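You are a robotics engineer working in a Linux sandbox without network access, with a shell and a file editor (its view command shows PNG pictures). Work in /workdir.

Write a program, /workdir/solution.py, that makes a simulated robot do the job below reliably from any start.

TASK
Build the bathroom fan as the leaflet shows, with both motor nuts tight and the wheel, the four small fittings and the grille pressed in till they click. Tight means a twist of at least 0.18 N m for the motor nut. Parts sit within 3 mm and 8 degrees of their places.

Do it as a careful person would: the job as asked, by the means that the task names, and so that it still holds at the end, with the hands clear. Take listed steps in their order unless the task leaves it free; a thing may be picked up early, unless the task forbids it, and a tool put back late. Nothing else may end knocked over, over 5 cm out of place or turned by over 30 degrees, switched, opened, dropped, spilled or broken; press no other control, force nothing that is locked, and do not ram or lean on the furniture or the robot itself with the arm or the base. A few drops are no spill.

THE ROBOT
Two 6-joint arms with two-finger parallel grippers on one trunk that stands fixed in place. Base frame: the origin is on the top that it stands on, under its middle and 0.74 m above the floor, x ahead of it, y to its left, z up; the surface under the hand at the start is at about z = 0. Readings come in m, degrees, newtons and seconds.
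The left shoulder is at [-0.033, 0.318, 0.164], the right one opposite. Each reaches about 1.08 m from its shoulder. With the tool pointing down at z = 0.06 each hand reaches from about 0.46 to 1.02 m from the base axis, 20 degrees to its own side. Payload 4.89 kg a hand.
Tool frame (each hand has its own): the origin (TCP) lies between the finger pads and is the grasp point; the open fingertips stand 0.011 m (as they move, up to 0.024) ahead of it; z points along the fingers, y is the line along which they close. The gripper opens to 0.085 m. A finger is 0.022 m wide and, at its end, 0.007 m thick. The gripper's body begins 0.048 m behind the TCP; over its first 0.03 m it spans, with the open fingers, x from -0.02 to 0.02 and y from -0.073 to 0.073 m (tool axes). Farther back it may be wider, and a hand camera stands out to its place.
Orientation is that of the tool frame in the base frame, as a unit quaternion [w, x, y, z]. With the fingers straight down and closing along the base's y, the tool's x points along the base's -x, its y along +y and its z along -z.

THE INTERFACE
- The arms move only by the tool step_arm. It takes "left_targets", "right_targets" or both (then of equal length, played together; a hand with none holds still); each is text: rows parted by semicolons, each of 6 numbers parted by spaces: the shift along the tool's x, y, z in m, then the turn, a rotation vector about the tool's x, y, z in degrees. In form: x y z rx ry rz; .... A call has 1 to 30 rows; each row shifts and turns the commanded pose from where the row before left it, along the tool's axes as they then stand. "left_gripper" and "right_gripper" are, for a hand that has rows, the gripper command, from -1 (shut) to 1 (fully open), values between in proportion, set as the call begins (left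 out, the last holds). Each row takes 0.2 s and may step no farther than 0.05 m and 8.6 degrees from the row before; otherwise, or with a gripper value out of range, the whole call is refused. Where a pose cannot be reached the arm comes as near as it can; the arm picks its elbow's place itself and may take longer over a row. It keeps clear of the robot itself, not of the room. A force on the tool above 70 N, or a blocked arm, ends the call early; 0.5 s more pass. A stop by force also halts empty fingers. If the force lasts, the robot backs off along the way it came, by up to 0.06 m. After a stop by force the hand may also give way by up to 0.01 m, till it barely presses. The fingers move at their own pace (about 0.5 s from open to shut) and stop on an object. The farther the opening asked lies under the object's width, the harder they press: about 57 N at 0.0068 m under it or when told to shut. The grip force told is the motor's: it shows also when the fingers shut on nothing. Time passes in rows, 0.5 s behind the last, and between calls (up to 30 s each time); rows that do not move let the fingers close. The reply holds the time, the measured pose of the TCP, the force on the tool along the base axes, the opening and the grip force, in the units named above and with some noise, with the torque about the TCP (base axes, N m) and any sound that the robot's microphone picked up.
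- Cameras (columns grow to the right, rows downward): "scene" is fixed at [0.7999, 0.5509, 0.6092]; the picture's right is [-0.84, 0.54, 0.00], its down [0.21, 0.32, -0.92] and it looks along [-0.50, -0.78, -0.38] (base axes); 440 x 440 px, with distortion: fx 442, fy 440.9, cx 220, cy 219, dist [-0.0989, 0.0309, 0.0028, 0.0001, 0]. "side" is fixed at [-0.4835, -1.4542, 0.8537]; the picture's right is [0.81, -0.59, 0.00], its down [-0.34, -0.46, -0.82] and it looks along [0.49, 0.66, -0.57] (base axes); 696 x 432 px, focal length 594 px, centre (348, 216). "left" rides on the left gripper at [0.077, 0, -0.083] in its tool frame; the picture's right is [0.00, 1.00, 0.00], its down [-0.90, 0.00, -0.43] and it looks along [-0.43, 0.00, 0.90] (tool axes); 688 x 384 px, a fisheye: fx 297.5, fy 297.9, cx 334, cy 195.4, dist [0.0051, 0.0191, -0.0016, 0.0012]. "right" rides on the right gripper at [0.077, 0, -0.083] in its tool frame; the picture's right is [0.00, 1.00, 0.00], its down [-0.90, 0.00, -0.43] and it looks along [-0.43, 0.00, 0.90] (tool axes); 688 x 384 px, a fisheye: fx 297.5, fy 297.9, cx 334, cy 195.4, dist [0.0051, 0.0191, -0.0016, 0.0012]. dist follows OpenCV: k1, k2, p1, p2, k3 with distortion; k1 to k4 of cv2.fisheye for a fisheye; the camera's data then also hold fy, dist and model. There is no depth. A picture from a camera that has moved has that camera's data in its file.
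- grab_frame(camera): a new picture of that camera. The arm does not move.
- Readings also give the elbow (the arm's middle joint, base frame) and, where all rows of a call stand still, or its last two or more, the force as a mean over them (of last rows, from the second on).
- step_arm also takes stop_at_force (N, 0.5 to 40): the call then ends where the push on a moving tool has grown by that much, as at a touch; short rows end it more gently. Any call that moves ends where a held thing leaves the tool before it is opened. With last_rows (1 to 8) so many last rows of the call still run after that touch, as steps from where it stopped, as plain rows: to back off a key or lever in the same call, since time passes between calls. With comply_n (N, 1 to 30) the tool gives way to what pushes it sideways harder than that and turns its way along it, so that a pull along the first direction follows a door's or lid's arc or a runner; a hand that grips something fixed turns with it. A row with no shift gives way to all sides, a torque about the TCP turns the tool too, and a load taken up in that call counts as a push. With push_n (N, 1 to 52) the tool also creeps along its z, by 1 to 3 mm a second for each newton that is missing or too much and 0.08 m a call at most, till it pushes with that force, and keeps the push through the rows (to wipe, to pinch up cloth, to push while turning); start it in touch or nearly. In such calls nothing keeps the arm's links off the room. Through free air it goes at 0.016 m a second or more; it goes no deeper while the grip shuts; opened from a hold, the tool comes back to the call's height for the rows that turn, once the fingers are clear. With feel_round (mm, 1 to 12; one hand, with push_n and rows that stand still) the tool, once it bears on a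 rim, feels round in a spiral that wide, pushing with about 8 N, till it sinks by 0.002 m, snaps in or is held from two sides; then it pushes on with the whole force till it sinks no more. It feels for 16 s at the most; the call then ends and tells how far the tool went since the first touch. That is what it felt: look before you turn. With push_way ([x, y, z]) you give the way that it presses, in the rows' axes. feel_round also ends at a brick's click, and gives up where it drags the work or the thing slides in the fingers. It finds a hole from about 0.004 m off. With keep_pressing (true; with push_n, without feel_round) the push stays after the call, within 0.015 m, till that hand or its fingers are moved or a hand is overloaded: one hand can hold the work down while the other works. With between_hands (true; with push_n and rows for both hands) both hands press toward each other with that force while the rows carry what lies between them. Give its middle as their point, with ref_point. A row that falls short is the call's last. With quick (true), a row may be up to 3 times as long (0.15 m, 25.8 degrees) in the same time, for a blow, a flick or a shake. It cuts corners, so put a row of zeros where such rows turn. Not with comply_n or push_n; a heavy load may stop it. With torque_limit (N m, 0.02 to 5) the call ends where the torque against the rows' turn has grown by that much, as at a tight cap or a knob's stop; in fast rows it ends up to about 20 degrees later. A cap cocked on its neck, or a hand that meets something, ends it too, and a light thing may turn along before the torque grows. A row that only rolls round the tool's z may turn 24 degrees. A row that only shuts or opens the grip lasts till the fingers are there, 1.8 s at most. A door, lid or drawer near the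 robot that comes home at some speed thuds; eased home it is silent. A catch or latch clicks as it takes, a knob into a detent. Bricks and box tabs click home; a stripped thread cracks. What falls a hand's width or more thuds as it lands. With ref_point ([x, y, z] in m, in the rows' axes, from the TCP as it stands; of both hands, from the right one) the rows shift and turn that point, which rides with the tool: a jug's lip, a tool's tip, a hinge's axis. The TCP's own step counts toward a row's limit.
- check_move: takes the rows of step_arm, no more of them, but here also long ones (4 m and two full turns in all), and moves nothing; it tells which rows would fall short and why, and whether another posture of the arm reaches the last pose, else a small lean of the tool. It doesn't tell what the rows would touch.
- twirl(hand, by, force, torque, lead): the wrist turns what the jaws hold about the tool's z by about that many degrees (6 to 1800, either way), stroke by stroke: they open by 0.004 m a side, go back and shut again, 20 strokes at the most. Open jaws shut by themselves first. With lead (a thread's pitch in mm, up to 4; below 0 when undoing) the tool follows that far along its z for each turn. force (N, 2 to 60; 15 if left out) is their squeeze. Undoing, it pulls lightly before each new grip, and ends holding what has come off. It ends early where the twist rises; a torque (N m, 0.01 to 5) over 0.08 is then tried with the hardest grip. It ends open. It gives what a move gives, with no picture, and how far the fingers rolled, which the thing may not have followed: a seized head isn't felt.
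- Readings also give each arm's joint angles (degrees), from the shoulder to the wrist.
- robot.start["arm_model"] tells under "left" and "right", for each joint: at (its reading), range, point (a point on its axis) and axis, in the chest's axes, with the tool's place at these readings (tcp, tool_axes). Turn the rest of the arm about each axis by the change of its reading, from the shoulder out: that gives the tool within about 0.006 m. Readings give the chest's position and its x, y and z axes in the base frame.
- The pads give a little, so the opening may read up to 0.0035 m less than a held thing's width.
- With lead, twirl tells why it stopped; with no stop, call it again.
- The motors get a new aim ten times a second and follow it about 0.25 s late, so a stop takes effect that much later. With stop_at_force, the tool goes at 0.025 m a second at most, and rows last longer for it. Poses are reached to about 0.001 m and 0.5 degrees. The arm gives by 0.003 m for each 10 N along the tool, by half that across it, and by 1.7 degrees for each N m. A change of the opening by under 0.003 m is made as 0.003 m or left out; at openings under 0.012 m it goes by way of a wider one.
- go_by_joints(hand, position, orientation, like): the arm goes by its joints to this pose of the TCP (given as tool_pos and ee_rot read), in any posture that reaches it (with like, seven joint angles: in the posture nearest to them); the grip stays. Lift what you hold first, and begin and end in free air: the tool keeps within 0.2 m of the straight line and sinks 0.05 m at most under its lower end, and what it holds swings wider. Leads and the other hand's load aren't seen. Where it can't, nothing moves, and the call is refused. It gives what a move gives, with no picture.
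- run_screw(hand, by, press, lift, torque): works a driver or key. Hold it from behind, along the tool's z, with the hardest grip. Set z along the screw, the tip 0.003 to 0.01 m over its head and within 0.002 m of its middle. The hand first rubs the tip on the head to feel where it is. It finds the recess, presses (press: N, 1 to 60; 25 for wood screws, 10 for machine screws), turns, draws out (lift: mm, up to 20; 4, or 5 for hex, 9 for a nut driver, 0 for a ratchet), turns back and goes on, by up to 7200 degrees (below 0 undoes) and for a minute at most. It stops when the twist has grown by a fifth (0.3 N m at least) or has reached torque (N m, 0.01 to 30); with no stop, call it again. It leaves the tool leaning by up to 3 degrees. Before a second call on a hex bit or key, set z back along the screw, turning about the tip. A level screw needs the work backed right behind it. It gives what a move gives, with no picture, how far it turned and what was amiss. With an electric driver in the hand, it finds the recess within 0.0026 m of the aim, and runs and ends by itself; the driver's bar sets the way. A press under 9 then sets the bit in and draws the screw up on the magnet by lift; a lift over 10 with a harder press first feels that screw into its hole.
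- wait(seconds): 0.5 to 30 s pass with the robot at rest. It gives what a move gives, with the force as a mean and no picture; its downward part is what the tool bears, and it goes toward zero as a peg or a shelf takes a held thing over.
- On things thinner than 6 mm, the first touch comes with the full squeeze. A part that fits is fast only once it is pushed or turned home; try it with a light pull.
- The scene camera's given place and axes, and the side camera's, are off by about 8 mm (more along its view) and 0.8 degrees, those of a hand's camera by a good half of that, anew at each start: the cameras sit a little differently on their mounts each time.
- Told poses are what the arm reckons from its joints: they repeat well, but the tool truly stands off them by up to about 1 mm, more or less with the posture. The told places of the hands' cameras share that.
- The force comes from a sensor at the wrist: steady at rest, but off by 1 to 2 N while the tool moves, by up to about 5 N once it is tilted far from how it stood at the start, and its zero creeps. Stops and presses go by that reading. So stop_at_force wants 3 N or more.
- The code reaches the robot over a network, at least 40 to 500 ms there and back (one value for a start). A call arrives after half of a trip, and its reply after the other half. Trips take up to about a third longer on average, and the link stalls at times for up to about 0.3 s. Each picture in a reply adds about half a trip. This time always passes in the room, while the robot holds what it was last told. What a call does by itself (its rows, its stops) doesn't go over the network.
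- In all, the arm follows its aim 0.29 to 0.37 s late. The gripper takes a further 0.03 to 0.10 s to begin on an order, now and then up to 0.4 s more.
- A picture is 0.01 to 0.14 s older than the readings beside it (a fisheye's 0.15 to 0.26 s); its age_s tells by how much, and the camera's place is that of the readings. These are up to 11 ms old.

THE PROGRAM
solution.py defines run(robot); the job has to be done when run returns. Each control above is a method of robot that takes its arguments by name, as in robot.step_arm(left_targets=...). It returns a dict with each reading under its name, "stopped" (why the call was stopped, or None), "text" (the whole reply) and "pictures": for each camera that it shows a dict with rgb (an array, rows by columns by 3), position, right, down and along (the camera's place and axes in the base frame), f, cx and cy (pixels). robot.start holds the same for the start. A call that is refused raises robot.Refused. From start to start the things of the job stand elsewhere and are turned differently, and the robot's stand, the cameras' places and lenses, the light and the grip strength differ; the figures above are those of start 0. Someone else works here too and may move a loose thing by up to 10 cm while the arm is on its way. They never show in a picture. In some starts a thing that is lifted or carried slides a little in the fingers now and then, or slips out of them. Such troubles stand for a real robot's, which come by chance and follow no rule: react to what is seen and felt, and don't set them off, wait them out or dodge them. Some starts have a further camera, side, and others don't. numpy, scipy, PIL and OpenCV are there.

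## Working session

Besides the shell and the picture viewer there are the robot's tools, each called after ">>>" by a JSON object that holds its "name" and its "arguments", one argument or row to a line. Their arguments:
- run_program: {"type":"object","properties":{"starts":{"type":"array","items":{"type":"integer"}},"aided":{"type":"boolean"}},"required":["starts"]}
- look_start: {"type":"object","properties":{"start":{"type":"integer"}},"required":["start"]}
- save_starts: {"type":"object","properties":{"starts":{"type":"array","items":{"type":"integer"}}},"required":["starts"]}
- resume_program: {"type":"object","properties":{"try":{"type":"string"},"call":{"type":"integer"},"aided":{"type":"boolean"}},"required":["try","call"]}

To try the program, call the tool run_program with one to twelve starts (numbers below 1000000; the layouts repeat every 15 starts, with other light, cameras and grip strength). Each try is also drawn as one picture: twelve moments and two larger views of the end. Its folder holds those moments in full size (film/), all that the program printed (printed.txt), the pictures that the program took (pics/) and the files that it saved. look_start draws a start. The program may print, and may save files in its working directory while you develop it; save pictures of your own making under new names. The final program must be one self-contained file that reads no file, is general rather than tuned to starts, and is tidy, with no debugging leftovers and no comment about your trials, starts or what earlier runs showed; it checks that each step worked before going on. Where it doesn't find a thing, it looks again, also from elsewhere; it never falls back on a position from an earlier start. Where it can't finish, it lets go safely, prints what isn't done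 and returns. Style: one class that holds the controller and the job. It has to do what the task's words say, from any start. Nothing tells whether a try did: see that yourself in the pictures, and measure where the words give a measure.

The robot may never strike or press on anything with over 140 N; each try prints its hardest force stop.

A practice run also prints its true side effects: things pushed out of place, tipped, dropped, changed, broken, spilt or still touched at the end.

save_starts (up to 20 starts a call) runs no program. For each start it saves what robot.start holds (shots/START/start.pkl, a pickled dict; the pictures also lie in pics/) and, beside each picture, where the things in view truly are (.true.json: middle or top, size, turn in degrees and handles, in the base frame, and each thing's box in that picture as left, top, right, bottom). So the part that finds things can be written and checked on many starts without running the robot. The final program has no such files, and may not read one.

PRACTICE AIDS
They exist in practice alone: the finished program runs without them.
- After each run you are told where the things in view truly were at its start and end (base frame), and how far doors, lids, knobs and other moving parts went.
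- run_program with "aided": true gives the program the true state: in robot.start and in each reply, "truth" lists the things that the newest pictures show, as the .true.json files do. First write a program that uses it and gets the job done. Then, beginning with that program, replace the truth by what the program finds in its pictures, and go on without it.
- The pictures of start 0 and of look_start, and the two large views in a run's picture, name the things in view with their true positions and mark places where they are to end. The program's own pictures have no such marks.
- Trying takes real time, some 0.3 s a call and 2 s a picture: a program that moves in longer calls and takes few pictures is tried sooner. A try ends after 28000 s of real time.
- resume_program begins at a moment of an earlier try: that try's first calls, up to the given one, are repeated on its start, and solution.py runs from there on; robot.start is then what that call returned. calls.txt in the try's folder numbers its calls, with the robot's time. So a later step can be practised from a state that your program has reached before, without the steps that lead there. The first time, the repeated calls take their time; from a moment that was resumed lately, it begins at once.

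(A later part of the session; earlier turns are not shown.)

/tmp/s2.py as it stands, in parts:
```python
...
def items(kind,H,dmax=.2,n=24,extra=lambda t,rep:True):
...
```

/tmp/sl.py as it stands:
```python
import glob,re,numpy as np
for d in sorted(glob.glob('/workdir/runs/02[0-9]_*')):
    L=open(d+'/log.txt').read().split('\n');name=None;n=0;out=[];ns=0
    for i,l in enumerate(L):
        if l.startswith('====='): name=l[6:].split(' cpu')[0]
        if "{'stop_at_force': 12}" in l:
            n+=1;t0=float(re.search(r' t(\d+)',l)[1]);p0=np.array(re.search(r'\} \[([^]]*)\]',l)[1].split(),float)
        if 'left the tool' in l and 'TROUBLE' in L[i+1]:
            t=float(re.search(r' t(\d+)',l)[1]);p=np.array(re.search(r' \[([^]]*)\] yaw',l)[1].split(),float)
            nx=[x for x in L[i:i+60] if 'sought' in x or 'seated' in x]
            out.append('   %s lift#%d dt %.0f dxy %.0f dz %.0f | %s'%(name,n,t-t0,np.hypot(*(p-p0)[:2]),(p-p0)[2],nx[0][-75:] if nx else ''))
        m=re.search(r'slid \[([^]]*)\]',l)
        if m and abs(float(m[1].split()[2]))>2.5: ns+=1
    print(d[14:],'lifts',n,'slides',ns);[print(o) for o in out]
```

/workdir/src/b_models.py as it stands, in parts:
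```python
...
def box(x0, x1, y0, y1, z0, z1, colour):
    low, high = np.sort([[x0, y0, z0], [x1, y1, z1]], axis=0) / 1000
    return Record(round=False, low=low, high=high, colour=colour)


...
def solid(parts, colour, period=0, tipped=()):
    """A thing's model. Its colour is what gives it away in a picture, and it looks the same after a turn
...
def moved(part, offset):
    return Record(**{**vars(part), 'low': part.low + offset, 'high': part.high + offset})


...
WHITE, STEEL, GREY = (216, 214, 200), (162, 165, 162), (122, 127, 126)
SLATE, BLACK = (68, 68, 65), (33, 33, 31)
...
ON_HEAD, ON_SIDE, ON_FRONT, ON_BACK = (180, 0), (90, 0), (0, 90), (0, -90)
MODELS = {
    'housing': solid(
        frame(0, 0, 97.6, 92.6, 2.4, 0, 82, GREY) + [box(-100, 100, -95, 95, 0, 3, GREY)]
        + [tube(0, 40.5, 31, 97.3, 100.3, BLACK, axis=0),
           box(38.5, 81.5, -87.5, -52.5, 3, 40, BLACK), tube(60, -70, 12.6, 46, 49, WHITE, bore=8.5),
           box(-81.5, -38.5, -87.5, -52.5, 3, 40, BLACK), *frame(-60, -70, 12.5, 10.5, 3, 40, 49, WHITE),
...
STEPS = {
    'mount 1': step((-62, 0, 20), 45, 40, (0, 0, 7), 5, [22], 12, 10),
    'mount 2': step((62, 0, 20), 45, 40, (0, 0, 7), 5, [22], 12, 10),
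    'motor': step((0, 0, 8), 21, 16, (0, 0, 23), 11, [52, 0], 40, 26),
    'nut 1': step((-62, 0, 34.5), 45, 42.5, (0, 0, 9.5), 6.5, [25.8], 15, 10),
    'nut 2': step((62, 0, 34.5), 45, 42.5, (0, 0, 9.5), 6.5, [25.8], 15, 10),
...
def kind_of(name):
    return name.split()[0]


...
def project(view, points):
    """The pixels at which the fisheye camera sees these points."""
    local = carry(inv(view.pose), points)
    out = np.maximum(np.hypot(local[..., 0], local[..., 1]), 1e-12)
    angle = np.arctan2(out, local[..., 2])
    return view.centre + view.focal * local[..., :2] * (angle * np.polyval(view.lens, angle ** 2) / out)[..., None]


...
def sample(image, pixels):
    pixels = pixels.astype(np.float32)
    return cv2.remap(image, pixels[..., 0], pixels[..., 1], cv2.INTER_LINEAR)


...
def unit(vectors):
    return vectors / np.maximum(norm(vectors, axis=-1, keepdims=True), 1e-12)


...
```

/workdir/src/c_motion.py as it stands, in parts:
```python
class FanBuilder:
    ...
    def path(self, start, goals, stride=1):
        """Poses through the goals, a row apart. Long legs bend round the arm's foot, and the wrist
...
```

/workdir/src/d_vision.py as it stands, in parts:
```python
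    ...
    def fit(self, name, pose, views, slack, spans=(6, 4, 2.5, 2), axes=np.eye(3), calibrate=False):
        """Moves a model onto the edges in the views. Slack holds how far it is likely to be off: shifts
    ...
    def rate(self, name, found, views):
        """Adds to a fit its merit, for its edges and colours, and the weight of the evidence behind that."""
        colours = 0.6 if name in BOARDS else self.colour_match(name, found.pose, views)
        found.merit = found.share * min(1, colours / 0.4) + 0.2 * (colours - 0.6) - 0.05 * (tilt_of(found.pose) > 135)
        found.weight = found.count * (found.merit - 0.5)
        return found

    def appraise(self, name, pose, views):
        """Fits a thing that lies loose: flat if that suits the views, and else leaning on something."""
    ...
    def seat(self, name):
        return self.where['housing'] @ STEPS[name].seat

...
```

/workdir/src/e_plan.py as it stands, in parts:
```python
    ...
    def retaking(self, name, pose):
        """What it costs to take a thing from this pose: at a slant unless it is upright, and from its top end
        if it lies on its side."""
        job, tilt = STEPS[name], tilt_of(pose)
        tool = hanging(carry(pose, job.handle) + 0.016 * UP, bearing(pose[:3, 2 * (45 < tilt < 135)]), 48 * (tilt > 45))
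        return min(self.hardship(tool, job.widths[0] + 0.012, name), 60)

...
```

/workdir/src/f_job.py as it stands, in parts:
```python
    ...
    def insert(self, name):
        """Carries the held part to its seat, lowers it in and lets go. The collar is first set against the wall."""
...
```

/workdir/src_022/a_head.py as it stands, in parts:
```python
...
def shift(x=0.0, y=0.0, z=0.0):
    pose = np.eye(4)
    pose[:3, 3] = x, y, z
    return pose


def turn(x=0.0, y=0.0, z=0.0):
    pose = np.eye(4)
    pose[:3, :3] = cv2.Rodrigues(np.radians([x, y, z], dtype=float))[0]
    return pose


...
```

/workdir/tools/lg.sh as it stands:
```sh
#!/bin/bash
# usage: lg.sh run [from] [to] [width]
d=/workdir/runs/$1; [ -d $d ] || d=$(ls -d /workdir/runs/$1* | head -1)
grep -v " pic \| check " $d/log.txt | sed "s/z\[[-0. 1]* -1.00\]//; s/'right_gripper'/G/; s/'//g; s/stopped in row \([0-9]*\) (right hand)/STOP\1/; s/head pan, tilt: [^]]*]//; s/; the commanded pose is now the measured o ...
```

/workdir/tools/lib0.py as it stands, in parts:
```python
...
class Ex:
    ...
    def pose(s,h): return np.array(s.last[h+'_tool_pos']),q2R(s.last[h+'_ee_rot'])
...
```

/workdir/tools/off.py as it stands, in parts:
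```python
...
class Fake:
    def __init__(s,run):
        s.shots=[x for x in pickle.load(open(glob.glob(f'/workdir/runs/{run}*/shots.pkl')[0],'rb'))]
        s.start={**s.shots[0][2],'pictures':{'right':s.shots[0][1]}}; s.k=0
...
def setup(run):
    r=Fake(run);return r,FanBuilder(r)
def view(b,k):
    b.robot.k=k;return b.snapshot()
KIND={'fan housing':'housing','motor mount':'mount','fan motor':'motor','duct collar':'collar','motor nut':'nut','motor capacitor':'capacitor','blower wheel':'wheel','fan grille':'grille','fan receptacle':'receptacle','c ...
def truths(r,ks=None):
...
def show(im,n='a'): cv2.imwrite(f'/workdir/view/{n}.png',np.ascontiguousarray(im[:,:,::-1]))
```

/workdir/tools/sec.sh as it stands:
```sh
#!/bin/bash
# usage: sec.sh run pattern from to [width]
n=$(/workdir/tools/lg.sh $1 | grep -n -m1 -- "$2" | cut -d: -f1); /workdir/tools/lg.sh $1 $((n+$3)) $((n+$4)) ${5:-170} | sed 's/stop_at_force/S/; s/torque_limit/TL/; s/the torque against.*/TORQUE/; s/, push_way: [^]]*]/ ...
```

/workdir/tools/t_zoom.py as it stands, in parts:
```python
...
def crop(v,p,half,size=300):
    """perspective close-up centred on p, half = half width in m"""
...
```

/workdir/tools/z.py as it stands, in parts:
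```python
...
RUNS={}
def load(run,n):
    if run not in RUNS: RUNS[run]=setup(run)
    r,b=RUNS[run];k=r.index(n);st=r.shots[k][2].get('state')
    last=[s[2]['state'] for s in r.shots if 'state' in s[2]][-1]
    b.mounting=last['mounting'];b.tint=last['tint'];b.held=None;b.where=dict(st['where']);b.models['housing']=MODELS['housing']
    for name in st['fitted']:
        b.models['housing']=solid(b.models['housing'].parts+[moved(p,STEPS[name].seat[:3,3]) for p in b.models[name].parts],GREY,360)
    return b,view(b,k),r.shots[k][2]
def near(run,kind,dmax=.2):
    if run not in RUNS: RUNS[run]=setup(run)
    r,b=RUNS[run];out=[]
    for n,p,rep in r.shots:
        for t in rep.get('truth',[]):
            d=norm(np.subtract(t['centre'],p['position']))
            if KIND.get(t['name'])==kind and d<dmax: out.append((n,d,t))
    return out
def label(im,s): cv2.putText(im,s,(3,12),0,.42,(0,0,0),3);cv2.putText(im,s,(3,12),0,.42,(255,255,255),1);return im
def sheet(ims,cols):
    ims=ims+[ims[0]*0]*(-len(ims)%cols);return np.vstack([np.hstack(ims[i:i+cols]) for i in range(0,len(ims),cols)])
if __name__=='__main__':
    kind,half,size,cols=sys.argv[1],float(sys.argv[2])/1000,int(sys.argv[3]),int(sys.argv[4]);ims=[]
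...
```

View /workdir/view/a.png

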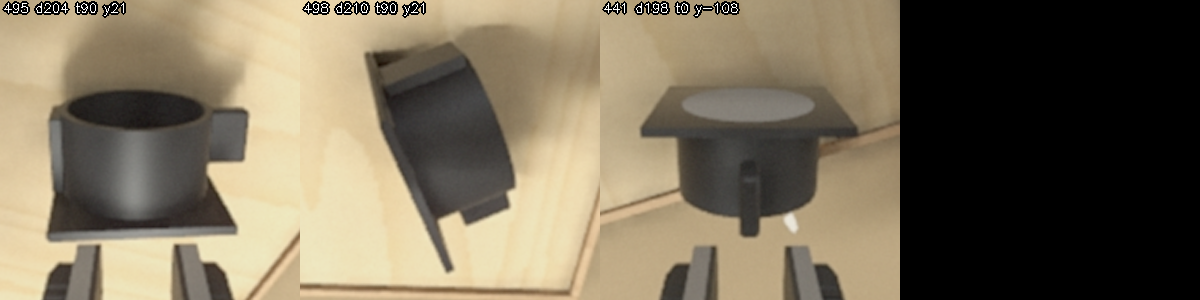

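```bash
cd /workdir && sed -i "s/02\[0-9\]_\*/02[2-9]_*/" /tmp/sl.py && python3 /tmp/sl.py; cp /tmp/sl.py tools/slips.py; python3 tools/z.py collar 70 300 4 023_start1 023_start11 | cut -c1-300; python3 - <<'EOF'
import sys;sys.path.insert(0,'/workdir/tools')
from z import *
ims=[]
for run,lo in (('023_start1',846),('023_start11',456)):
    c=[x for x in near(run,'collar',.26) if int(x[0])>lo and abs(x[2].get('tilt',0))>20]
    seen=[]
    for n,d,t in c:
        b,v,rep=load(run,n);dirn=unit(v.pose[:3,3]-t['centre'])
        if sample(v.clear,project(v,np.array([t['centre']]))[None])[0,0]>.9 and all(dirn@s<.97 for s in seen) and len(seen)<4:
            seen.append(dirn);ims.append(label(crop(v,np.array(t['centre']),.07,300)[0],f"{n} d{d*1000:.0f} t{t.get('tilt',0):.0f} y{t['yaw']:.0f}"))
show(sheet(ims,4))
EOF
```

```text
022_start0 lifts 15 slides 0
022_start1 lifts 8 slides 1
   nut 1 lift#6 dt 1 dxy 0 dz 114 | 38.7 -48.1 7.6] tilt 180 yaw 90.0 | err [-0.3 -0.1 -0.4] tilt 180 yaw 155.0
   nut 2 lift#8 dt 2 dxy 39 dz 108 | 0.9 -534.2 57.0] tilt 180 yaw 90.0 | err [-5.1 11.8 15.0] tilt 180 yaw 16.0
022_start12 lifts 4 slides 1
022_start13 lifts 15 slides 0
   grille lift#15 dt 25 dxy 311 dz 88 |    >> grille sought 0.503 
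022_start14 lifts 33 slides 0
   nut 2 lift#6 dt 2 dxy 0 dz 113 | 441.9 -449.1 7.6] tilt 0 yaw -180.0 | err [-0.1 0.9 -0.4] tilt 180 yaw 63.0
   nut 2 lift#24 dt 2 dxy 0 dz 114 |  [443.7 -506.1 7.6] tilt 0 yaw 180.0 | err [-0.3 0.9 -0.4] tilt 0 yaw 146.0
   grille lift#33 dt 26 dxy 297 dz 89 |    >> grille sought 0.2616 
022_start2 lifts 16 slides 0
022_start3 lifts 16 slides 0
   grille lift#16 dt 21 dxy 308 dz 90 |    >> grille sought 0.3781 
022_start4 lifts 17 slides 1
   motor lift#3 dt 2 dxy 1 dz 111 | [321.6 -855.3 38.0] tilt 0 yaw 88.0 | err [-1.4 -0.3 -0.0] tilt 0 yaw -91.0
   grille lift#17 dt 25 dxy 291 dz 89 | 1.3 -591.5 19.5] tilt 0 yaw 167.4 | err [-54.7 -9.5 -72.5] tilt 0 yaw 168.0
022_start5 lifts 6 slides 1
022_start6 lifts 16 slides 0
   grille lift#16 dt 25 dxy 307 dz 89 |    >> grille sought 0.267 
022_start7 lifts 16 slides 0
022_start9 lifts 6 slides 0
023_start1 lifts 32 slides 0
   nut 2 lift#20 dt 1 dxy 1 dz 114 | 71.0 -119.0 7.6] tilt 180 yaw 90.0 | err [28.0 -22.0 -8.4] tilt 0 yaw -86.0
   capacitor lift#30 dt 3 dxy 149 dz 108 | 353.3 -898.0 24.5] tilt 0 yaw 180.0 | err [0.3 -0.0 -0.5] tilt 0 yaw -115.0
   collar lift#32 dt 4 dxy 236 dz 109 | 457.3 -742.0 30.3] tilt 101 yaw 93.7 | err [0.3 0.0 -0.7] tilt 101 yaw 92.0
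023_start10 lifts 15 slides 0
023_start11 lifts 13 slides 1
   collar lift#13 dt 5 dxy 269 dz 108 |    >> collar sought 0.3073 
023_start12 lifts 17 slides 1
023_start14 lifts 15 slides 0
   wheel lift#7 dt 2 dxy 0 dz 109 |  [434.2 -824.7 19.0] tilt 0 yaw -180.0 | err [0.2 1.3 0.0] tilt 0 yaw -91.0
023_start17 lifts 18 slides 2
   capacitor lift#14 dt 2 dxy 1 dz 109 |  [293.9 -933.2 24.5] tilt 0 yaw 180.0 | err [-1.1 0.8 -0.5] tilt 0 yaw 79.0
   grille lift#17 dt 1 dxy 0 dz 107 | [382.1 -298.5 22.5] tilt 0 yaw 89.9 | err [-1.9 -0.5 -0.5] tilt 0 yaw -90.0
023_start19 lifts 18 slides 0
023_start21 lifts 16 slides 0
023_start22 lifts 10 slides 0
023_start5 lifts 17 slides 1
   wheel lift#8 dt 1 dxy 0 dz 109 |  [436.3 -819.8 19.0] tilt 0 yaw 180.0 | err [-0.7 0.2 0.0] tilt 0 yaw -90.0
023_start8 lifts 16 slides 0
023_start9 lifts 17 slides 0
023_start1 [('390', 0.16), ('429', 0.16), ('435', 0.13), ('464', 0.15), ('469', 0.15), ('471', 0.15)]
023_start11 [('417', 0.17), ('448', 0.15)]
```

View /workdir/view/a.png

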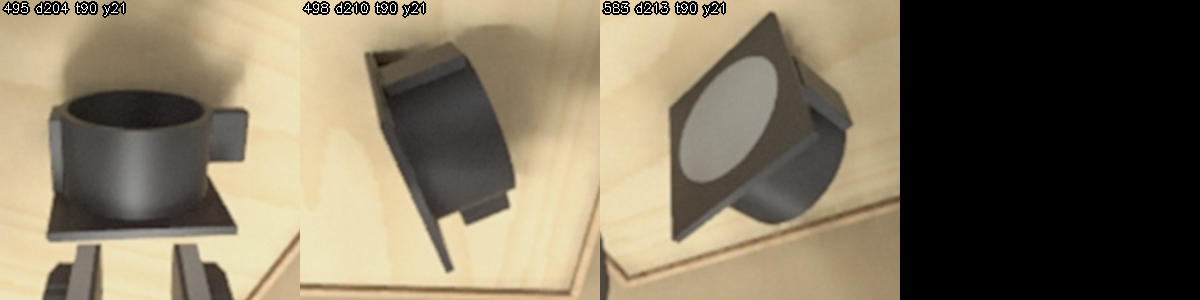

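```bash
cd /workdir && ls -la runs/023_start1 | head -12; ls runs/023_start1/pics | wc -l; ls runs/023_start1/pics | tail -4; du -sh runs; df -h /workdir | tail -1; tools/sec.sh 023_start1 "= mount 1" 1 75 150 | grep -v "^[0-9]* t[0-9]* x[0-9]* {G: 1.0" | cut -c1-150 | head -50
```

```text
total 150916
drwxr-xr-x  4 agent agent      4096 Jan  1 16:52 .
drwxr-xr-x 76 agent agent      4096 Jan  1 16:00 ..
-rw-r--r--  1 agent agent     24442 Jan  1  1970 calls.txt
drwxr-xr-x  2 agent agent      4096 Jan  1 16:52 film
-rw-r--r--  1 agent agent   1314321 Jan  1  1970 film.png
-rw-r--r--  1 agent agent    107208 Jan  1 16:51 log.txt
drwxr-xr-x  2 agent agent     20480 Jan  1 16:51 pics
-rw-r--r--  1 agent agent       567 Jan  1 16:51 printed.txt
-rw-r--r--  1 agent agent 152956562 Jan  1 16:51 shots.pkl
-rw-r--r--  1 agent agent     84188 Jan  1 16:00 solution.py
392
996_right.json
996_right.png
999_right.json
999_right.png
5.5G	runs
/dev/vda        252G  7.0G   75G   9% /
31 t70 x30 {G: -0.2} [184.6 -211.4 150.9] yaw 34.0 z[-0.39 -0.26 -0.88] F [-0.9 0.5 0.4] Tz 0.03 g 34.0/0
32 t74 x13 {G: -0.2} [85.6 -259.1 68.9] yaw -255.0 z[0.15 -0.55 -0.82] F [1.4 -0.2 0.5] Tz -0.13 g 34.0/0
   >> mount 1 0.9075 [96.5 -296.3 6.0] tilt 0 yaw -180.0 | err [0.5 0.7 0.0] tilt 0 yaw 83.0
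36 t84 x1 {G: -0.2} [85.6 -257.7 68.7] yaw -254.9 z[0.15 -0.55 -0.82] F [1.6 -0.6 0.1] Tz -0.14 g 34.0/0
37 t87 x2 {S: 6} [93.5 -285.5 28.0] yaw -254.9 z[0.15 -0.55 -0.82] F [0.7 -0.3 0.4] Tz -0.08 g 34.0/0
38 t88 x1 {G: -0.569} [93.5 -285.5 28.0] yaw -254.9 z[0.15 -0.55 -0.82] F [0.5 -0.9 0.2] Tz -0.07 g 19.6/8
   >> load 0.892 [96.5 -296.2 6.0] tilt 0 yaw 180.0 slid [0.2 -0.2 -0.0] | err [0.5 0.8 -0.0] tilt 0 yaw 83.0
40 t90 x1 {S: 12} [91.8 -281.2 34.4] yaw -254.9 z[0.15 -0.55 -0.82] F [2.1 -0.8 -0.6] Tz -0.19 g 19.6/8
41 t91 x3  [71.5 -203.2 149.8] yaw -255.0 z[0.15 -0.55 -0.82] F [0.9 -1.3 -0.4] Tz -0.09 g 19.6/8
43 t94 x7  [93.4 -285.5 53.5] yaw -255.0 z[0.15 -0.55 -0.82] F [0.2 0.3 0.8] Tz -0.05 g 19.6/8
44 t96 x1 {S: 3.5} [93.8 -285.1 27.8] yaw -255.0 z[0.15 -0.55 -0.82] F [1.2 -0.6 0.3] Tz -0.12 g 19.6/8 STOP1: TOUCH
45 t98 x1 {G: -0.294} [93.8 -285.0 28.0] yaw -255.0 z[0.15 -0.55 -0.82] F [1.0 -0.3 0.0] Tz -0.11 g 30.4/0
46 t99 x3  [92.7 -285.1 146.6] yaw -255.0 z[0.15 -0.55 -0.82] F [1.2 -0.1 0.1] Tz -0.12 g 30.4/0
49 t110 x8 {G: -0.2} [82.9 -258.5 69.4] yaw -250.9 z[0.19 -0.54 -0.82] F [0.7 -0.1 -0.1] Tz -0.07 g 34.3/0
   >> mount 1 0.9501 [97.1 -296.0 6.0] tilt 0 yaw -180.0 | err [0.1 1.0 0.0] tilt 0 yaw 83.0
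53 t122 x1 {G: -0.2} [85.9 -257.8 68.9] yaw -255.1 z[0.15 -0.55 -0.82] F [0.6 -0.2 -0.4] Tz -0.07 g 34.3/0
54 t125 x2 {S: 6} [93.5 -285.5 28.0] yaw -255.0 z[0.15 -0.55 -0.82] F [2.2 0.1 0.5] Tz -0.20 g 34.3/0
55 t126 x1 {G: -0.569} [93.5 -285.5 28.0] yaw -255.0 z[0.15 -0.55 -0.82] F [1.7 0.1 -0.2] Tz -0.16 g 20.1/6
   >> load 0.8369 [97.0 -296.1 6.0] tilt 0 yaw 179.9 slid [0.2 -0.6 -0.1] | err [-0.0 0.9 0.0] tilt 0 yaw 83.0
57 t128 x1 {S: 12} [92.0 -281.0 34.4] yaw -255.0 z[0.15 -0.55 -0.82] F [1.1 -0.9 0.5] Tz -0.10 g 19.6/7
58 t129 x3  [65.7 -204.6 150.3] yaw -255.0 z[0.15 -0.55 -0.82] F [1.1 -0.3 0.3] Tz -0.12 g 19.6/6
60 t132 x7  [93.6 -285.3 53.4] yaw -255.1 z[0.15 -0.56 -0.82] F [1.6 0.4 0.2] Tz -0.15 g 19.6/6
61 t134 x1 {S: 3.5} [93.8 -284.9 26.0] yaw -255.0 z[0.15 -0.55 -0.82] F [1.4 -0.9 0.9] Tz -0.12 g 19.6/7 STOP1: TOUCH
62 t135 x1 {G: -0.294} [93.8 -284.9 25.9] yaw -255.0 z[0.15 -0.55 -0.82] F [1.4 -0.5 -0.2] Tz -0.13 g 30.4/0
63 t137 x3  [93.3 -284.7 147.0] yaw -255.0 z[0.15 -0.55 -0.82] F [1.6 0.3 0.0] Tz -0.18 g 30.4/0
66 t150 x6 {G: -0.2} [89.6 -256.7 69.2] yaw -259.9 z[0.10 -0.57 -0.82] F [1.2 0.6 0.2] Tz -0.13 g 34.3/0
   >> mount 1 0.9964 [97.2 -295.6 6.0] tilt 0 yaw 180.0 | err [0.2 1.4 0.0] tilt 0 yaw 83.0
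70 t162 x1 {G: -0.2} [86.1 -257.2 69.3] yaw -255.1 z[0.15 -0.55 -0.82] F [1.6 0.2 0.1] Tz -0.17 g 34.3/0
71 t165 x2 {S: 6} [94.0 -284.7 28.6] yaw -255.1 z[0.15 -0.55 -0.82] F [1.4 0.1 0.3] Tz -0.13 g 34.3/0
72 t166 x1 {G: -0.569} [94.0 -284.7 28.6] yaw -255.1 z[0.15 -0.55 -0.82] F [1.4 0.1 0.6] Tz -0.14 g 20.1/6
   >> load 0.8701 [97.6 -295.7 6.8] tilt 0 yaw 179.8 slid [0.6 -0.7 -0.1] | err [0.6 1.3 0.8] tilt 0 yaw 83.0
74 t168 x1 {S: 12} [92.5 -280.6 35.0] yaw -255.1 z[0.14 -0.55 -0.82] F [1.5 0.0 -1.0] Tz -0.15 g 20.1/6
75 t169 x3  [79.0 -201.0 150.5] yaw -255.0 z[0.15 -0.55 -0.82] F [1.5 -0.5 -0.3] Tz -0.15 g 20.1/6
77 t171 x6  [93.7 -284.4 53.3] yaw -255.1 z[0.14 -0.56 -0.82] F [1.7 -0.5 -0.2] Tz -0.16 g 20.1/5
78 t174 x1 {S: 3.5} [94.1 -284.1 27.7] yaw -255.2 z[0.14 -0.55 -0.82] F [2.0 -0.3 -0.9] Tz -0.17 g 19.6/6 STOP1: TOUCH
79 t175 x1 {G: -0.294} [94.0 -284.1 27.9] yaw -255.1 z[0.14 -0.55 -0.82] F [2.1 -0.4 -0.7] Tz -0.18 g 29.6/0
80 t177 x3  [93.4 -284.6 148.2] yaw -255.0 z[0.15 -0.55 -0.82] F [2.1 -0.4 0.1] Tz -0.19 g 29.6/0
83 t189 x7 {G: -0.2} [88.0 -256.9 69.7] yaw -257.4 z[0.12 -0.56 -0.82] F [1.5 -0.5 0.4] Tz -0.13 g 33.7/0
   >> mount 1 0.9147 [97.4 -294.8 6.0] tilt 0 yaw -180.0 | err [0.4 1.2 0.0] tilt 0 yaw 82.0
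87 t201 x1 {G: -0.2} [86.8 -256.4 69.9] yaw -254.9 z[0.15 -0.56 -0.82] F [2.2 -1.2 0.1] Tz -0.17 g 33.7/0
88 t204 x2 {S: 6} [94.4 -283.8 29.2] yaw -254.9 z[0.15 -0.56 -0.82] F [1.9 -0.1 0.2] Tz -0.17 g 33.7/0
89 t205 x1 {G: -0.569} [94.4 -283.8 29.1] yaw -254.9 z[0.15 -0.56 -0.82] F [2.4 0.2 0.3] Tz -0.20 g 20.1/5
   >> load 0.8545 [97.6 -294.9 7.3] tilt 0 yaw -180.0 slid [0.6 -0.2 -0.0] | err [0.6 1.1 1.3] tilt 0 yaw 82.0
91 t207 x1 {S: 12} [92.6 -279.6 35.4] yaw -254.9 z[0.15 -0.56 -0.82] F [1.7 -0.5 0.0] Tz -0.17 g 20.1/6
92 t208 x3  [75.7 -200.6 151.2] yaw -254.8 z[0.15 -0.56 -0.82] F [1.4 0.1 0.5] Tz -0.14 g 20.1/6
94 t210 x6  [94.6 -284.1 54.1] yaw -255.0 z[0.15 -0.56 -0.82] F [1.3 -0.6 0.4] Tz -0.12 g 20.1/6
95 t213 x1 {S: 3.5} [94.3 -283.1 27.7] yaw -254.9 z[0.15 -0.55 -0.82] F [1.5 -0.9 -0.5] Tz -0.11 g 20.1/5 STOP1: TOUCH
96 t214 x1 {G: -0.294} [94.2 -283.0 27.9] yaw -254.9 z[0.15 -0.55 -0.82] F [1.3 -0.5 -0.1] Tz -0.12 g 29.6/0
97 t216 x3  [93.8 -283.3 148.3] yaw -255.0 z[0.15 -0.55 -0.82] F [1.5 -0.8 -0.6] Tz -0.13 g 29.6/0
100 t229 x8 {G: -0.2} [83.7 -257.6 69.9] yaw -250.3 z[0.20 -0.54 -0.82] F [2.2 -0.2 0.9] Tz -0.19 g 33.7/0
```

```bash
cd /workdir
python3 - <<'EOF'
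import sys;sys.path.insert(0,'/workdir/tools')
from z import *
ims=[]
for run,k in (('023_start22',8),('023_start21',2),('023_start8',2),('023_start12',2),('023_start19',2),('023_start10',2)):
    c=[x for x in near(run,'receptacle',.2) if x[2]['centre'][2]<.03]
    seen=[]
    for n,d,t in sorted(c,key=lambda x:x[1]):
        b,v,rep=load(run,n);dirn=unit(v.pose[:3,3]-t['centre'])
        if sample(v.clear,project(v,np.array([t['centre']]))[None])[0,0]>.9 and all(dirn@s<.96 or tt!=t.get('tilt',0)//45 for s,tt in seen) and len(seen)<k:
            seen.append((dirn,t.get('tilt',0)//45));ims.append(label(crop(v,np.array(t['centre']),.028,200)[0],f"{run[9:]}:{n} d{d*1000:.0f} t{t.get('tilt',0):.0f} y{t['yaw']:.0f}"))
    del RUNS[run]
show(sheet(ims,6))
EOF
```

```text
(no output)
```

View /workdir/view/a.png

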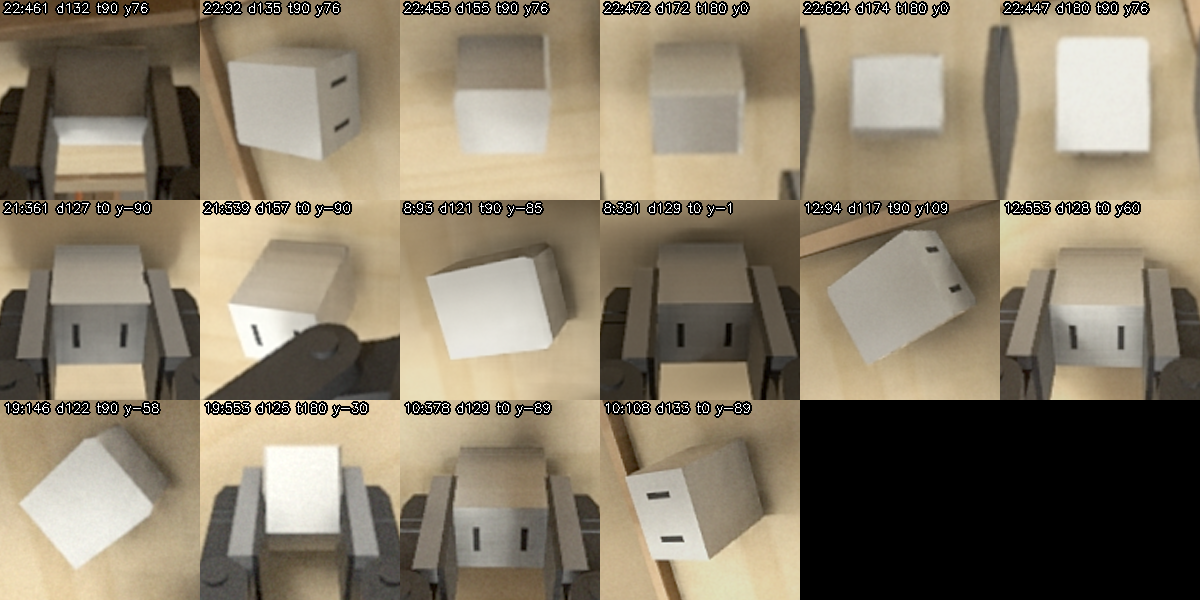

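```bash
cd /workdir && cat > tools/bank.py <<'EOF'
"""bank of close views of loose parts with truth: python3 tools/bank.py RUNGLOB.. -> /workdir/bank/<kind>.pkl"""
import sys;sys.path.insert(0,'/workdir/tools')
from z import *
import os
os.makedirs('/workdir/bank',exist_ok=True)
def bank(kind): return pickle.load(open(f'/workdir/bank/{kind}.pkl','rb'))
class Nobody:
    def check_move(s,**k): return {'text':''}
def restore(item,b=[]):
    if not b: b.append(setup('023_start14')[1])
    b=b[0];r=b.robot;r.shots=[item['shot']];st=item['shot'][2]['state']
    b.eye=st['eye'];b.mounting=item['mounting'];b.tint=item['tint'];b.held=None;b.where=dict(item['where']);b.fitted=list(st['fitted']);b.models['housing']=MODELS['housing']
    for name in st['fitted']: b.models['housing']=solid(b.models['housing'].parts+[moved(p,STEPS[name].seat[:3,3]) for p in b.models[name].parts],GREY,360)
    return b,view(b,0)
if __name__=='__main__':
    out={}
    for d in sorted(sum([glob.glob(f'/workdir/runs/{g}') for g in sys.argv[1:]],[])):
        shots=pickle.load(open(d+'/shots.pkl','rb'));states=[s[2]['state'] for s in shots if 'state' in s[2]]
        if not states: continue
        last=states[-1];full=next((s['where'] for s in states if len(s['where'])>6),{});seen={}
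        for n,p,rep in shots:
            if 'state' not in rep: continue
            for t in rep.get('truth',[]):
                k=KIND.get(t['name']);dv=np.subtract(t['centre'],p['position'])
                if k in (None,'board','housing','grille') or norm(dv)>(.24 if k in('collar','motor','wheel') else .21) or unit(dv)@p['along']<.88: continue
                if t['centre'][2]>(.055 if k=='collar' else .045 if k=='motor' else .025): continue
                if any(norm(np.subtract(t['centre'],h['centre'])[:2])<.13 for h in rep['truth'] if h['name']=='fan housing') and k!='collar': continue
                key=(k,tuple(np.round(np.array(t['centre'])*100)),round(t.get('tilt',0)/30))
                if any(unit(dv)@s>.97 for s in seen.setdefault(key,[])) or len(seen[key])>3: continue
                seen[key].append(unit(dv));w=rep['state']['where'] if len(rep['state']['where'])>3 else full
                out.setdefault(k,[]).append(dict(run=d[14:],n=n,shot=(n,p,{**rep,'truth':None}),t=t,mounting=last['mounting'],tint=last['tint'],where={a:P for a,P in w.items() if kind_of(a)!=k}))
    for k,v in out.items(): pickle.dump(v,open(f'/workdir/bank/{k}.pkl','wb'));print(k,len(v),sorted({round(i['t'].get('tilt',0)/10)*10 for i in v}))
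EOF
sed -i "s#runs/{run}\*/shots.pkl')\[0\]#runs/{run}/shots.pkl')[0] if glob.glob(f'/workdir/runs/{run}/shots.pkl') else glob.glob(f'/workdir/runs/{run}*/shots.pkl')[0]#" tools/off.py; sed -n 12,13p tools/off.py; python3 tools/bank.py "022_*" "023_*"
```

```text
        s.start={**s.shots[0][2],'pictures':{'right':s.shots[0][1]}}; s.k=0
    def grab_frame(s,camera):
mount 63 [0]
motor 29 [0]
nut 131 [0, 30, 90, 180]
wheel 28 [0]
gland 22 [0]
receptacle 65 [0, 90, 180]
sensor 34 [0, 90]
capacitor 72 [0, 90]
collar 64 [0, 90, 100]
```

```bash
cd /workdir && cat > /tmp/r1.py <<'EOF'
import sys;sys.path.insert(0,'/workdir/tools')
from bank import *
I=[]
for it in bank('receptacle'):
    b,v=restore(it);t=it['t'];c=np.array(t['centre'])
    if sample(v.clear,project(v,c[None])[None])[0,0]>.9: I.append((it,v,dict(b.where)))
print(len(I),[(i[0]['t'].get('tilt',0),i[0]['t']['centre'][2]) for i in I if i[0]['t'].get('tilt',0)>20][::4])
def make(a,c,H,sx,sw,sl,sh): return solid([box(-a,a,-c,c,0,H,WHITE)]+[box(x-sw,x+sw,-sl,sl,H-1,H+sh,BLACK) for x in(-sx,sx)],WHITE,180,[ON_HEAD,ON_SIDE,ON_FRONT])
def score(m,flip=False):
    b.models['receptacle']=m;o=[]
    for it,v,w in I:
        t=it['t'];b.where=w;c=np.array(t['centre']);P=shift(*c)@turn(z=t['yaw'])@turn(round(t.get('tilt',0)/90)*90+180*flip)@shift(*-m.centre)
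        f=b.rate('receptacle',b.fit('receptacle',P,[v],(3,3,0,0,0,3),(4,2.5,2)),[v]);o.append((f.share,f.count,f.merit,f.weight,t.get('tilt',0)))
    return np.array(o)
if __name__=='__main__':
    print('old',score(MODELS['receptacle']).mean(0))
    p=dict(a=12,c=10,H=30,sx=6,sw=.75,sl=4,sh=.05);best=score(make(**p))[:,0].mean();print(best)
    for st in (.4,.2):
      for k in p:
        for s in (st,-st):
            while True:
                q={**p,k:p[k]+s}
                if q[k]<=0: break
                sc=score(make(**q))[:,0].mean()
                if sc<=best+.002: break
                p,best=q,sc
    print(p,best);m=make(**p);a,f=score(m),score(m,True)
    for (it,v,w),x,y in zip(I,a,f):
        if x[4]>20: print(it['run'][3:],it['n'],'t%d right %.2f n%d m%.2f w%.0f | wrong %.2f n%d m%.2f w%.0f'%(x[4],*x[:4],*y[:4]))
EOF
python3 /tmp/r1.py
```

```text
65 [(90, 0.016), (90, 0.016), (90, 0.016), (90, 0.016), (90, 0.016), (90, 0.016), (180, 0.021), (90, 0.016), (180, 0.021), (90, 0.016), (90, 0.01)]
old [  0.83175511 179.04615385   0.86219168  66.80008293  63.69230769]
0.8454798761960524
{'a': 12, 'c': 9.8, 'H': 30, 'sx': 5.8, 'sw': 0.75, 'sl': 4, 'sh': 0.05} 0.8523463156879326
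_start1 106 t90 right 0.83 n164 m0.90 w65 | wrong 0.83 n168 m0.90 w68
_start13 322 t90 right 0.82 n111 m0.88 w42 | wrong 0.81 n115 m0.87 w42
_start13 327 t90 right 0.88 n243 m0.93 w103 | wrong 0.82 n175 m0.87 w64
_start13 333 t90 right 0.98 n154 m1.02 w81 | wrong 0.95 n69 m0.99 w34
_start2 324 t90 right 0.80 n109 m0.87 w40 | wrong 0.81 n105 m0.88 w40
_start2 329 t90 right 0.74 n165 m0.77 w44 | wrong 0.55 n233 m0.58 w19
_start4 118 t90 right 0.77 n157 m0.84 w53 | wrong 0.64 n189 m0.71 w40
_start4 401 t90 right 0.85 n114 m0.92 w48 | wrong 0.84 n110 m0.92 w46
_start7 354 t90 right 0.98 n115 m1.04 w62 | wrong 0.99 n111 m1.06 w62
_start1 334 t90 right 0.81 n166 m0.87 w62 | wrong 0.82 n170 m0.88 w64
_start1 674 t90 right 0.94 n110 m1.01 w56 | wrong 0.94 n114 m1.01 w58
_start1 682 t90 right 0.97 n248 m0.99 w121 | wrong 0.94 n179 m0.96 w82
_start1 689 t90 right 0.95 n163 m0.91 w67 | wrong 0.92 n79 m0.87 w29
_start11 88 t90 right 0.83 n190 m0.88 w71 | wrong 0.88 n170 m0.92 w72
_start11 324 t90 right 0.71 n175 m0.73 w40 | wrong 0.52 n243 m0.53 w8
_start11 332 t90 right 0.87 n109 m0.94 w48 | wrong 0.89 n105 m0.97 w49
_start12 506 t90 right 0.95 n110 m1.01 w56 | wrong 0.96 n106 m1.02 w55
_start12 515 t90 right 0.96 n105 m1.03 w55 | wrong 0.93 n109 m0.99 w54
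_start17 334 t90 right 0.93 n109 m1.00 w55 | wrong 0.95 n105 m1.02 w55
_start17 342 t90 right 0.80 n161 m0.84 w54 | wrong 0.57 n229 m0.60 w22
_start19 140 t90 right 0.78 n143 m0.85 w49 | wrong 0.77 n147 m0.83 w49
_start19 513 t90 right 0.84 n114 m0.91 w47 | wrong 0.85 n110 m0.92 w47
_start19 521 t90 right 0.81 n181 m0.84 w62 | wrong 0.65 n253 m0.69 w47
_start19 528 t90 right 0.80 n81 m0.82 w26 | wrong 0.52 n165 m0.54 w6
_start19 539 t180 right 0.77 n160 m0.77 w43 | wrong 0.60 n224 m0.65 w34
_start19 547 t180 right 0.62 n91 m0.64 w13 | wrong 0.46 n155 m0.52 w3
_start19 564 t90 right 0.28 n115 m0.30 w-23 | wrong 0.28 n115 m0.30 w-23
_start19 572 t90 right 0.21 n184 m0.21 w-53 | wrong 0.20 n185 m0.20 w-55
_start22 447 t90 right 0.85 n110 m0.93 w47 | wrong 0.82 n110 m0.89 w43
_start22 455 t90 right 0.81 n181 m0.82 w59 | wrong 0.62 n249 m0.64 w34
_start22 461 t90 right 0.57 n74 m0.40 w-7 | wrong 0.30 n158 m0.19 w-50
_start22 472 t180 right 0.82 n162 m0.77 w44 | wrong 0.61 n224 m0.60 w23
_start22 487 t180 right 0.77 n97 m0.78 w28 | wrong 0.47 n161 m0.52 w4
_start5 443 t90 right 0.90 n115 m0.96 w53 | wrong 0.91 n111 m0.98 w53
_start5 451 t90 right 0.87 n180 m0.93 w77 | wrong 0.63 n248 m0.69 w46
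_start8 87 t90 right 0.88 n178 m0.94 w77 | wrong 0.86 n182 m0.92 w76
_start8 331 t90 right 0.83 n168 m0.86 w60 | wrong 0.62 n228 m0.64 w32
_start8 339 t90 right 0.89 n115 m0.96 w53 | wrong 0.88 n111 m0.95 w50
_start9 864 t90 right 0.94 n204 m0.91 w84 | wrong 0.92 n168 m0.90 w67
_start9 889 t90 right 0.96 n257 m0.96 w118 | wrong 0.97 n185 m0.97 w86
_start9 897 t90 right 1.00 n96 m1.05 w53 | wrong 1.00 n94 m1.05 w52
_start9 903 t90 right 0.83 n103 m0.90 w41 | wrong 0.79 n95 m0.85 w34
```

```bash
cd /workdir && for s in 10 12 21 1 9; do echo "--- $s"; tools/lg.sh 023_start$s | grep -B5 -m1 "does not sit" | sed 's/stop_at_force/S/; s/ R x/ x/; s/Tz [-0-9.]* //' | cut -c1-150; done; echo; tools/sec.sh 023_start22 "= nut 2" 1 90 150 | grep ">>" | grep -v "seated\|foot\|housing" | head -12 | cut -c1-130;  tools/lg.sh 023_start19 | grep "MISSING\|nut . sought\|nut . 0 " | cut -c1-130
```

```text
--- 10
61 t98 x1 {G: -0.2} [126.8 -167.4 77.2] yaw 15.2 z[-0.08 -0.02 -1.00] F [-0.1 0.2 -0.2] g 34.0/0
62 t101 x2 {S: 6} [127.1 -167.3 26.6] yaw 15.2 z[-0.08 -0.03 -1.00] F [0.1 -0.1 0.2] g 34.0/0
63 t102 x1  [126.6 -168.5 26.7] yaw 15.2 z[-0.08 -0.02 -1.00] F [-0.1 0.0 0.2] g 34.0/0
64 t103 x1 {G: -0.569} [126.6 -168.4 26.7] yaw 15.2 z[-0.08 -0.03 -1.00] F [0.1 0.2 0.2] g 18.1/0
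66 t104 x1 {G: -0.2} [126.6 -168.4 26.7] yaw 15.2 z[-0.08 -0.02 -1.00] F [0.0 0.2 0.3] g 34.0/0
   >> mount 2 TROUBLE it does not sit in the fingers as it should 0 
--- 12
   >> nut 1 0.7547 [74.2 -254.6 7.6] tilt 180 yaw 90.0 | err [1.2 0.4 -0.4] tilt 0 yaw 145.0
134 t250 x1 {G: -0.111} [29.0 -229.3 58.1] yaw -209.8 z[0.67 -0.38 -0.64] F [0.7 -1.5 -1.1] g 37.7/0
135 t253 x2 {S: 6} [62.2 -247.8 26.5] yaw -209.8 z[0.67 -0.38 -0.64] F [0.4 -1.8 -0.9] g 37.7/0
136 t255 x1 {G: -0.581} [62.2 -247.7 26.5] yaw -209.8 z[0.67 -0.38 -0.64] F [0.6 -1.9 -0.8] g 25.9/38
138 t257 x1 {G: -0.111} [62.2 -247.7 26.5] yaw -209.8 z[0.67 -0.38 -0.64] F [0.2 -1.8 -1.1] g 37.7/0
   >> nut 1 TROUBLE it does not sit in the fingers as it should 0 
--- 21
335 t573 x1 {G: -0.153} [240.4 -805.3 91.5] yaw 0.5  F [-0.1 0.3 0.3] g 35.9/0
336 t574 x1  [240.5 -805.3 91.4] yaw 0.5  F [-0.2 0.4 0.1] g 35.9/0
337 t577 x2 {S: 6} [241.4 -805.0 41.7] yaw -0.1  F [-0.2 0.7 -0.1] g 35.9/0
338 t578 x1 {G: -0.624} [241.4 -805.0 41.7] yaw -0.1  F [-0.3 0.8 0.1] g 15.9/0
340 t580 x1 {G: -0.153} [241.4 -805.0 41.7] yaw -0.1  F [-0.3 0.8 -0.1] g 35.9/0
   >> receptacle TROUBLE it does not sit in the fingers as it should 0 
--- 1
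445 t913 x1 {G: -0.111} [257.5 -383.3 81.2] yaw 15.4 z[-0.34 -0.09 -0.94] F [-1.2 -1.5 1.0] g 38.1/0
446 t916 x2 {S: 6} [240.6 -387.9 34.0] yaw 15.4 z[-0.34 -0.09 -0.94] F [-0.6 -0.9 0.9] g 38.1/0
447 t916 x1  [241.3 -388.5 34.2] yaw 15.0 z[-0.33 -0.09 -0.94] F [0.2 -1.6 1.3] g 38.1/0
448 t918 x1 {G: -0.581} [241.2 -388.4 34.2] yaw 15.1 z[-0.33 -0.09 -0.94] F [0.3 -1.6 1.2] g 18.0/0
450 t920 x1 {G: -0.111} [241.2 -388.4 34.2] yaw 15.1 z[-0.33 -0.09 -0.94] F [0.5 -1.5 1.1] g 38.1/0
   >> nut 2 TROUBLE it does not sit in the fingers as it should 0 
--- 9
   >> nut 2 0.885 [86.4 -267.8 7.6] tilt 180 yaw 90.0 | err [-0.6 0.2 -0.4] tilt 0 yaw -43.0
497 t667 x1 {G: -0.111} [86.9 -214.9 58.2] yaw -269.7 z[0.00 -0.76 -0.64] F [-0.6 1.0 0.5] g 37.5/0
498 t670 x2 {S: 6} [87.0 -252.8 25.9] yaw -269.6 z[0.00 -0.77 -0.64] F [-0.7 1.2 0.7] g 37.5/0
499 t672 x1 {G: -0.581} [86.8 -253.6 25.8] yaw -269.7 z[0.00 -0.76 -0.64] F [-0.7 1.2 0.6] g 25.2/29
501 t674 x1 {G: -0.111} [86.8 -253.6 25.7] yaw -269.7 z[0.00 -0.76 -0.64] F [-0.8 1.0 0.5] g 38.4/0
   >> nut 2 TROUBLE it does not sit in the fingers as it should 0 

   >> nut 2 0.3545 
   >> nut 2 0.5637 
   >> nut 2 TROUBLE it is no longer there 0 
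   >> nut 2 sought 0.7044 [189.7 -278.0 10.5] tilt 33 yaw -90.9 | err [-0.3 0.0 0.5] tilt 30 yaw 24.0
   >> nut 2 0.4247 
   >> nut 2 0.5746 
   >> nut 2 TROUBLE it is no longer there 0 
   >> nut 2 sought 0.637 [189.4 -277.8 10.5] tilt 24 yaw -91.2 | err [-0.6 0.2 0.5] tilt 30 yaw 24.0
   >> nut 2 0.4345 
   >> nut 2 0.609 [190.0 -277.3 11.1] tilt 27 yaw -94.4 | err [0.0 0.7 1.1] tilt 30 yaw 24.0
   >> nut 2 0.5953 
   >> nut 2 TROUBLE it is no longer there 0 
   >> nut 1 0 [233.3 -389.3 13.5] tilt 0 yaw -180.0 | err [0.3 0.7 -0.5] tilt 0 yaw -90.0
   >> MISSING nut 2
   >> MISSING nut 2
   >> nut 2 sought 0.2547 
   >> nut 2 sought 0.2005 
   >> nut 2 sought 0.4478 
```

```bash
cd /workdir && tools/lg.sh 023_start19 | grep -A3 "nut 2 sought" | grep ">> nut" | cut -c1-130 | tail -5; python3 - <<'EOF'
import sys;sys.path.insert(0,'/workdir/tools')
from z import *
ims=[];m=MODELS['nut']
for run,P,k,dm in (('023_start19',(.081,-.281),6,.36),('023_start22',(.19,-.278),4,.23),('023_start12',(.073,-.255),3,.23),('023_start9',(.087,-.268),3,.23)):
    c=[x for x in near(run,'nut',dm) if norm(np.subtract(x[2]['centre'][:2],P))<.01]
    seen=[]
    for n,d,t in c:
        if run!='023_start19' and int(n)<100: continue
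        b,v,rep=load(run,n);cc=np.array(t['centre']);dirn=unit(v.pose[:3,3]-cc)
        if sample(v.clear,project(v,cc[None])[None])[0,0]>.9 and all(dirn@s<.98 for s in seen) and len(seen)<k:
            seen.append(dirn);b.where.pop('nut 1',0);b.where.pop('nut 2',0);o=[]
            for R in (turn(),turn(180)):
                f=b.appraise('nut 1',shift(*cc)@R@shift(*-m.centre),[v]);o.append('s%.2f m%.2f w%.0f'%(f.share,f.merit,f.weight))
            im=label(crop(v,cc,.024,200)[0],f"{run[9:]}:{n} d{d*1000:.0f} ob{np.degrees(np.arccos(dirn[2])):.0f} t{t.get('tilt',0):.0f}")
            for i,s in enumerate(o): cv2.putText(im,s,(3,180+14*i),0,.42,(0,0,0),3);cv2.putText(im,s,(3,180+14*i),0,.42,(255,255,255),1)
            ims.append(im)
    del RUNS[run]
show(sheet(ims,6))
EOF
```

```text
   >> nut 2 seated -0.1006 [245.9 -568.8 46.3] tilt 0 yaw 167.7 | err [-122.1 23.2 4.3] tilt 0 yaw -154.0
   >> nut 2 sought 0.2005 
   >> nut 2 seated -0.107 [249.0 -567.7 45.7] tilt 0 yaw 167.7 | err [-119.0 24.3 3.7] tilt 0 yaw -154.0
   >> nut 2 sought 0.4478 
   >> nut 2 seated -0.107 [249.0 -567.7 45.7] tilt 0 yaw 167.7 | err [-119.0 24.3 3.7] tilt 0 yaw -154.0
```

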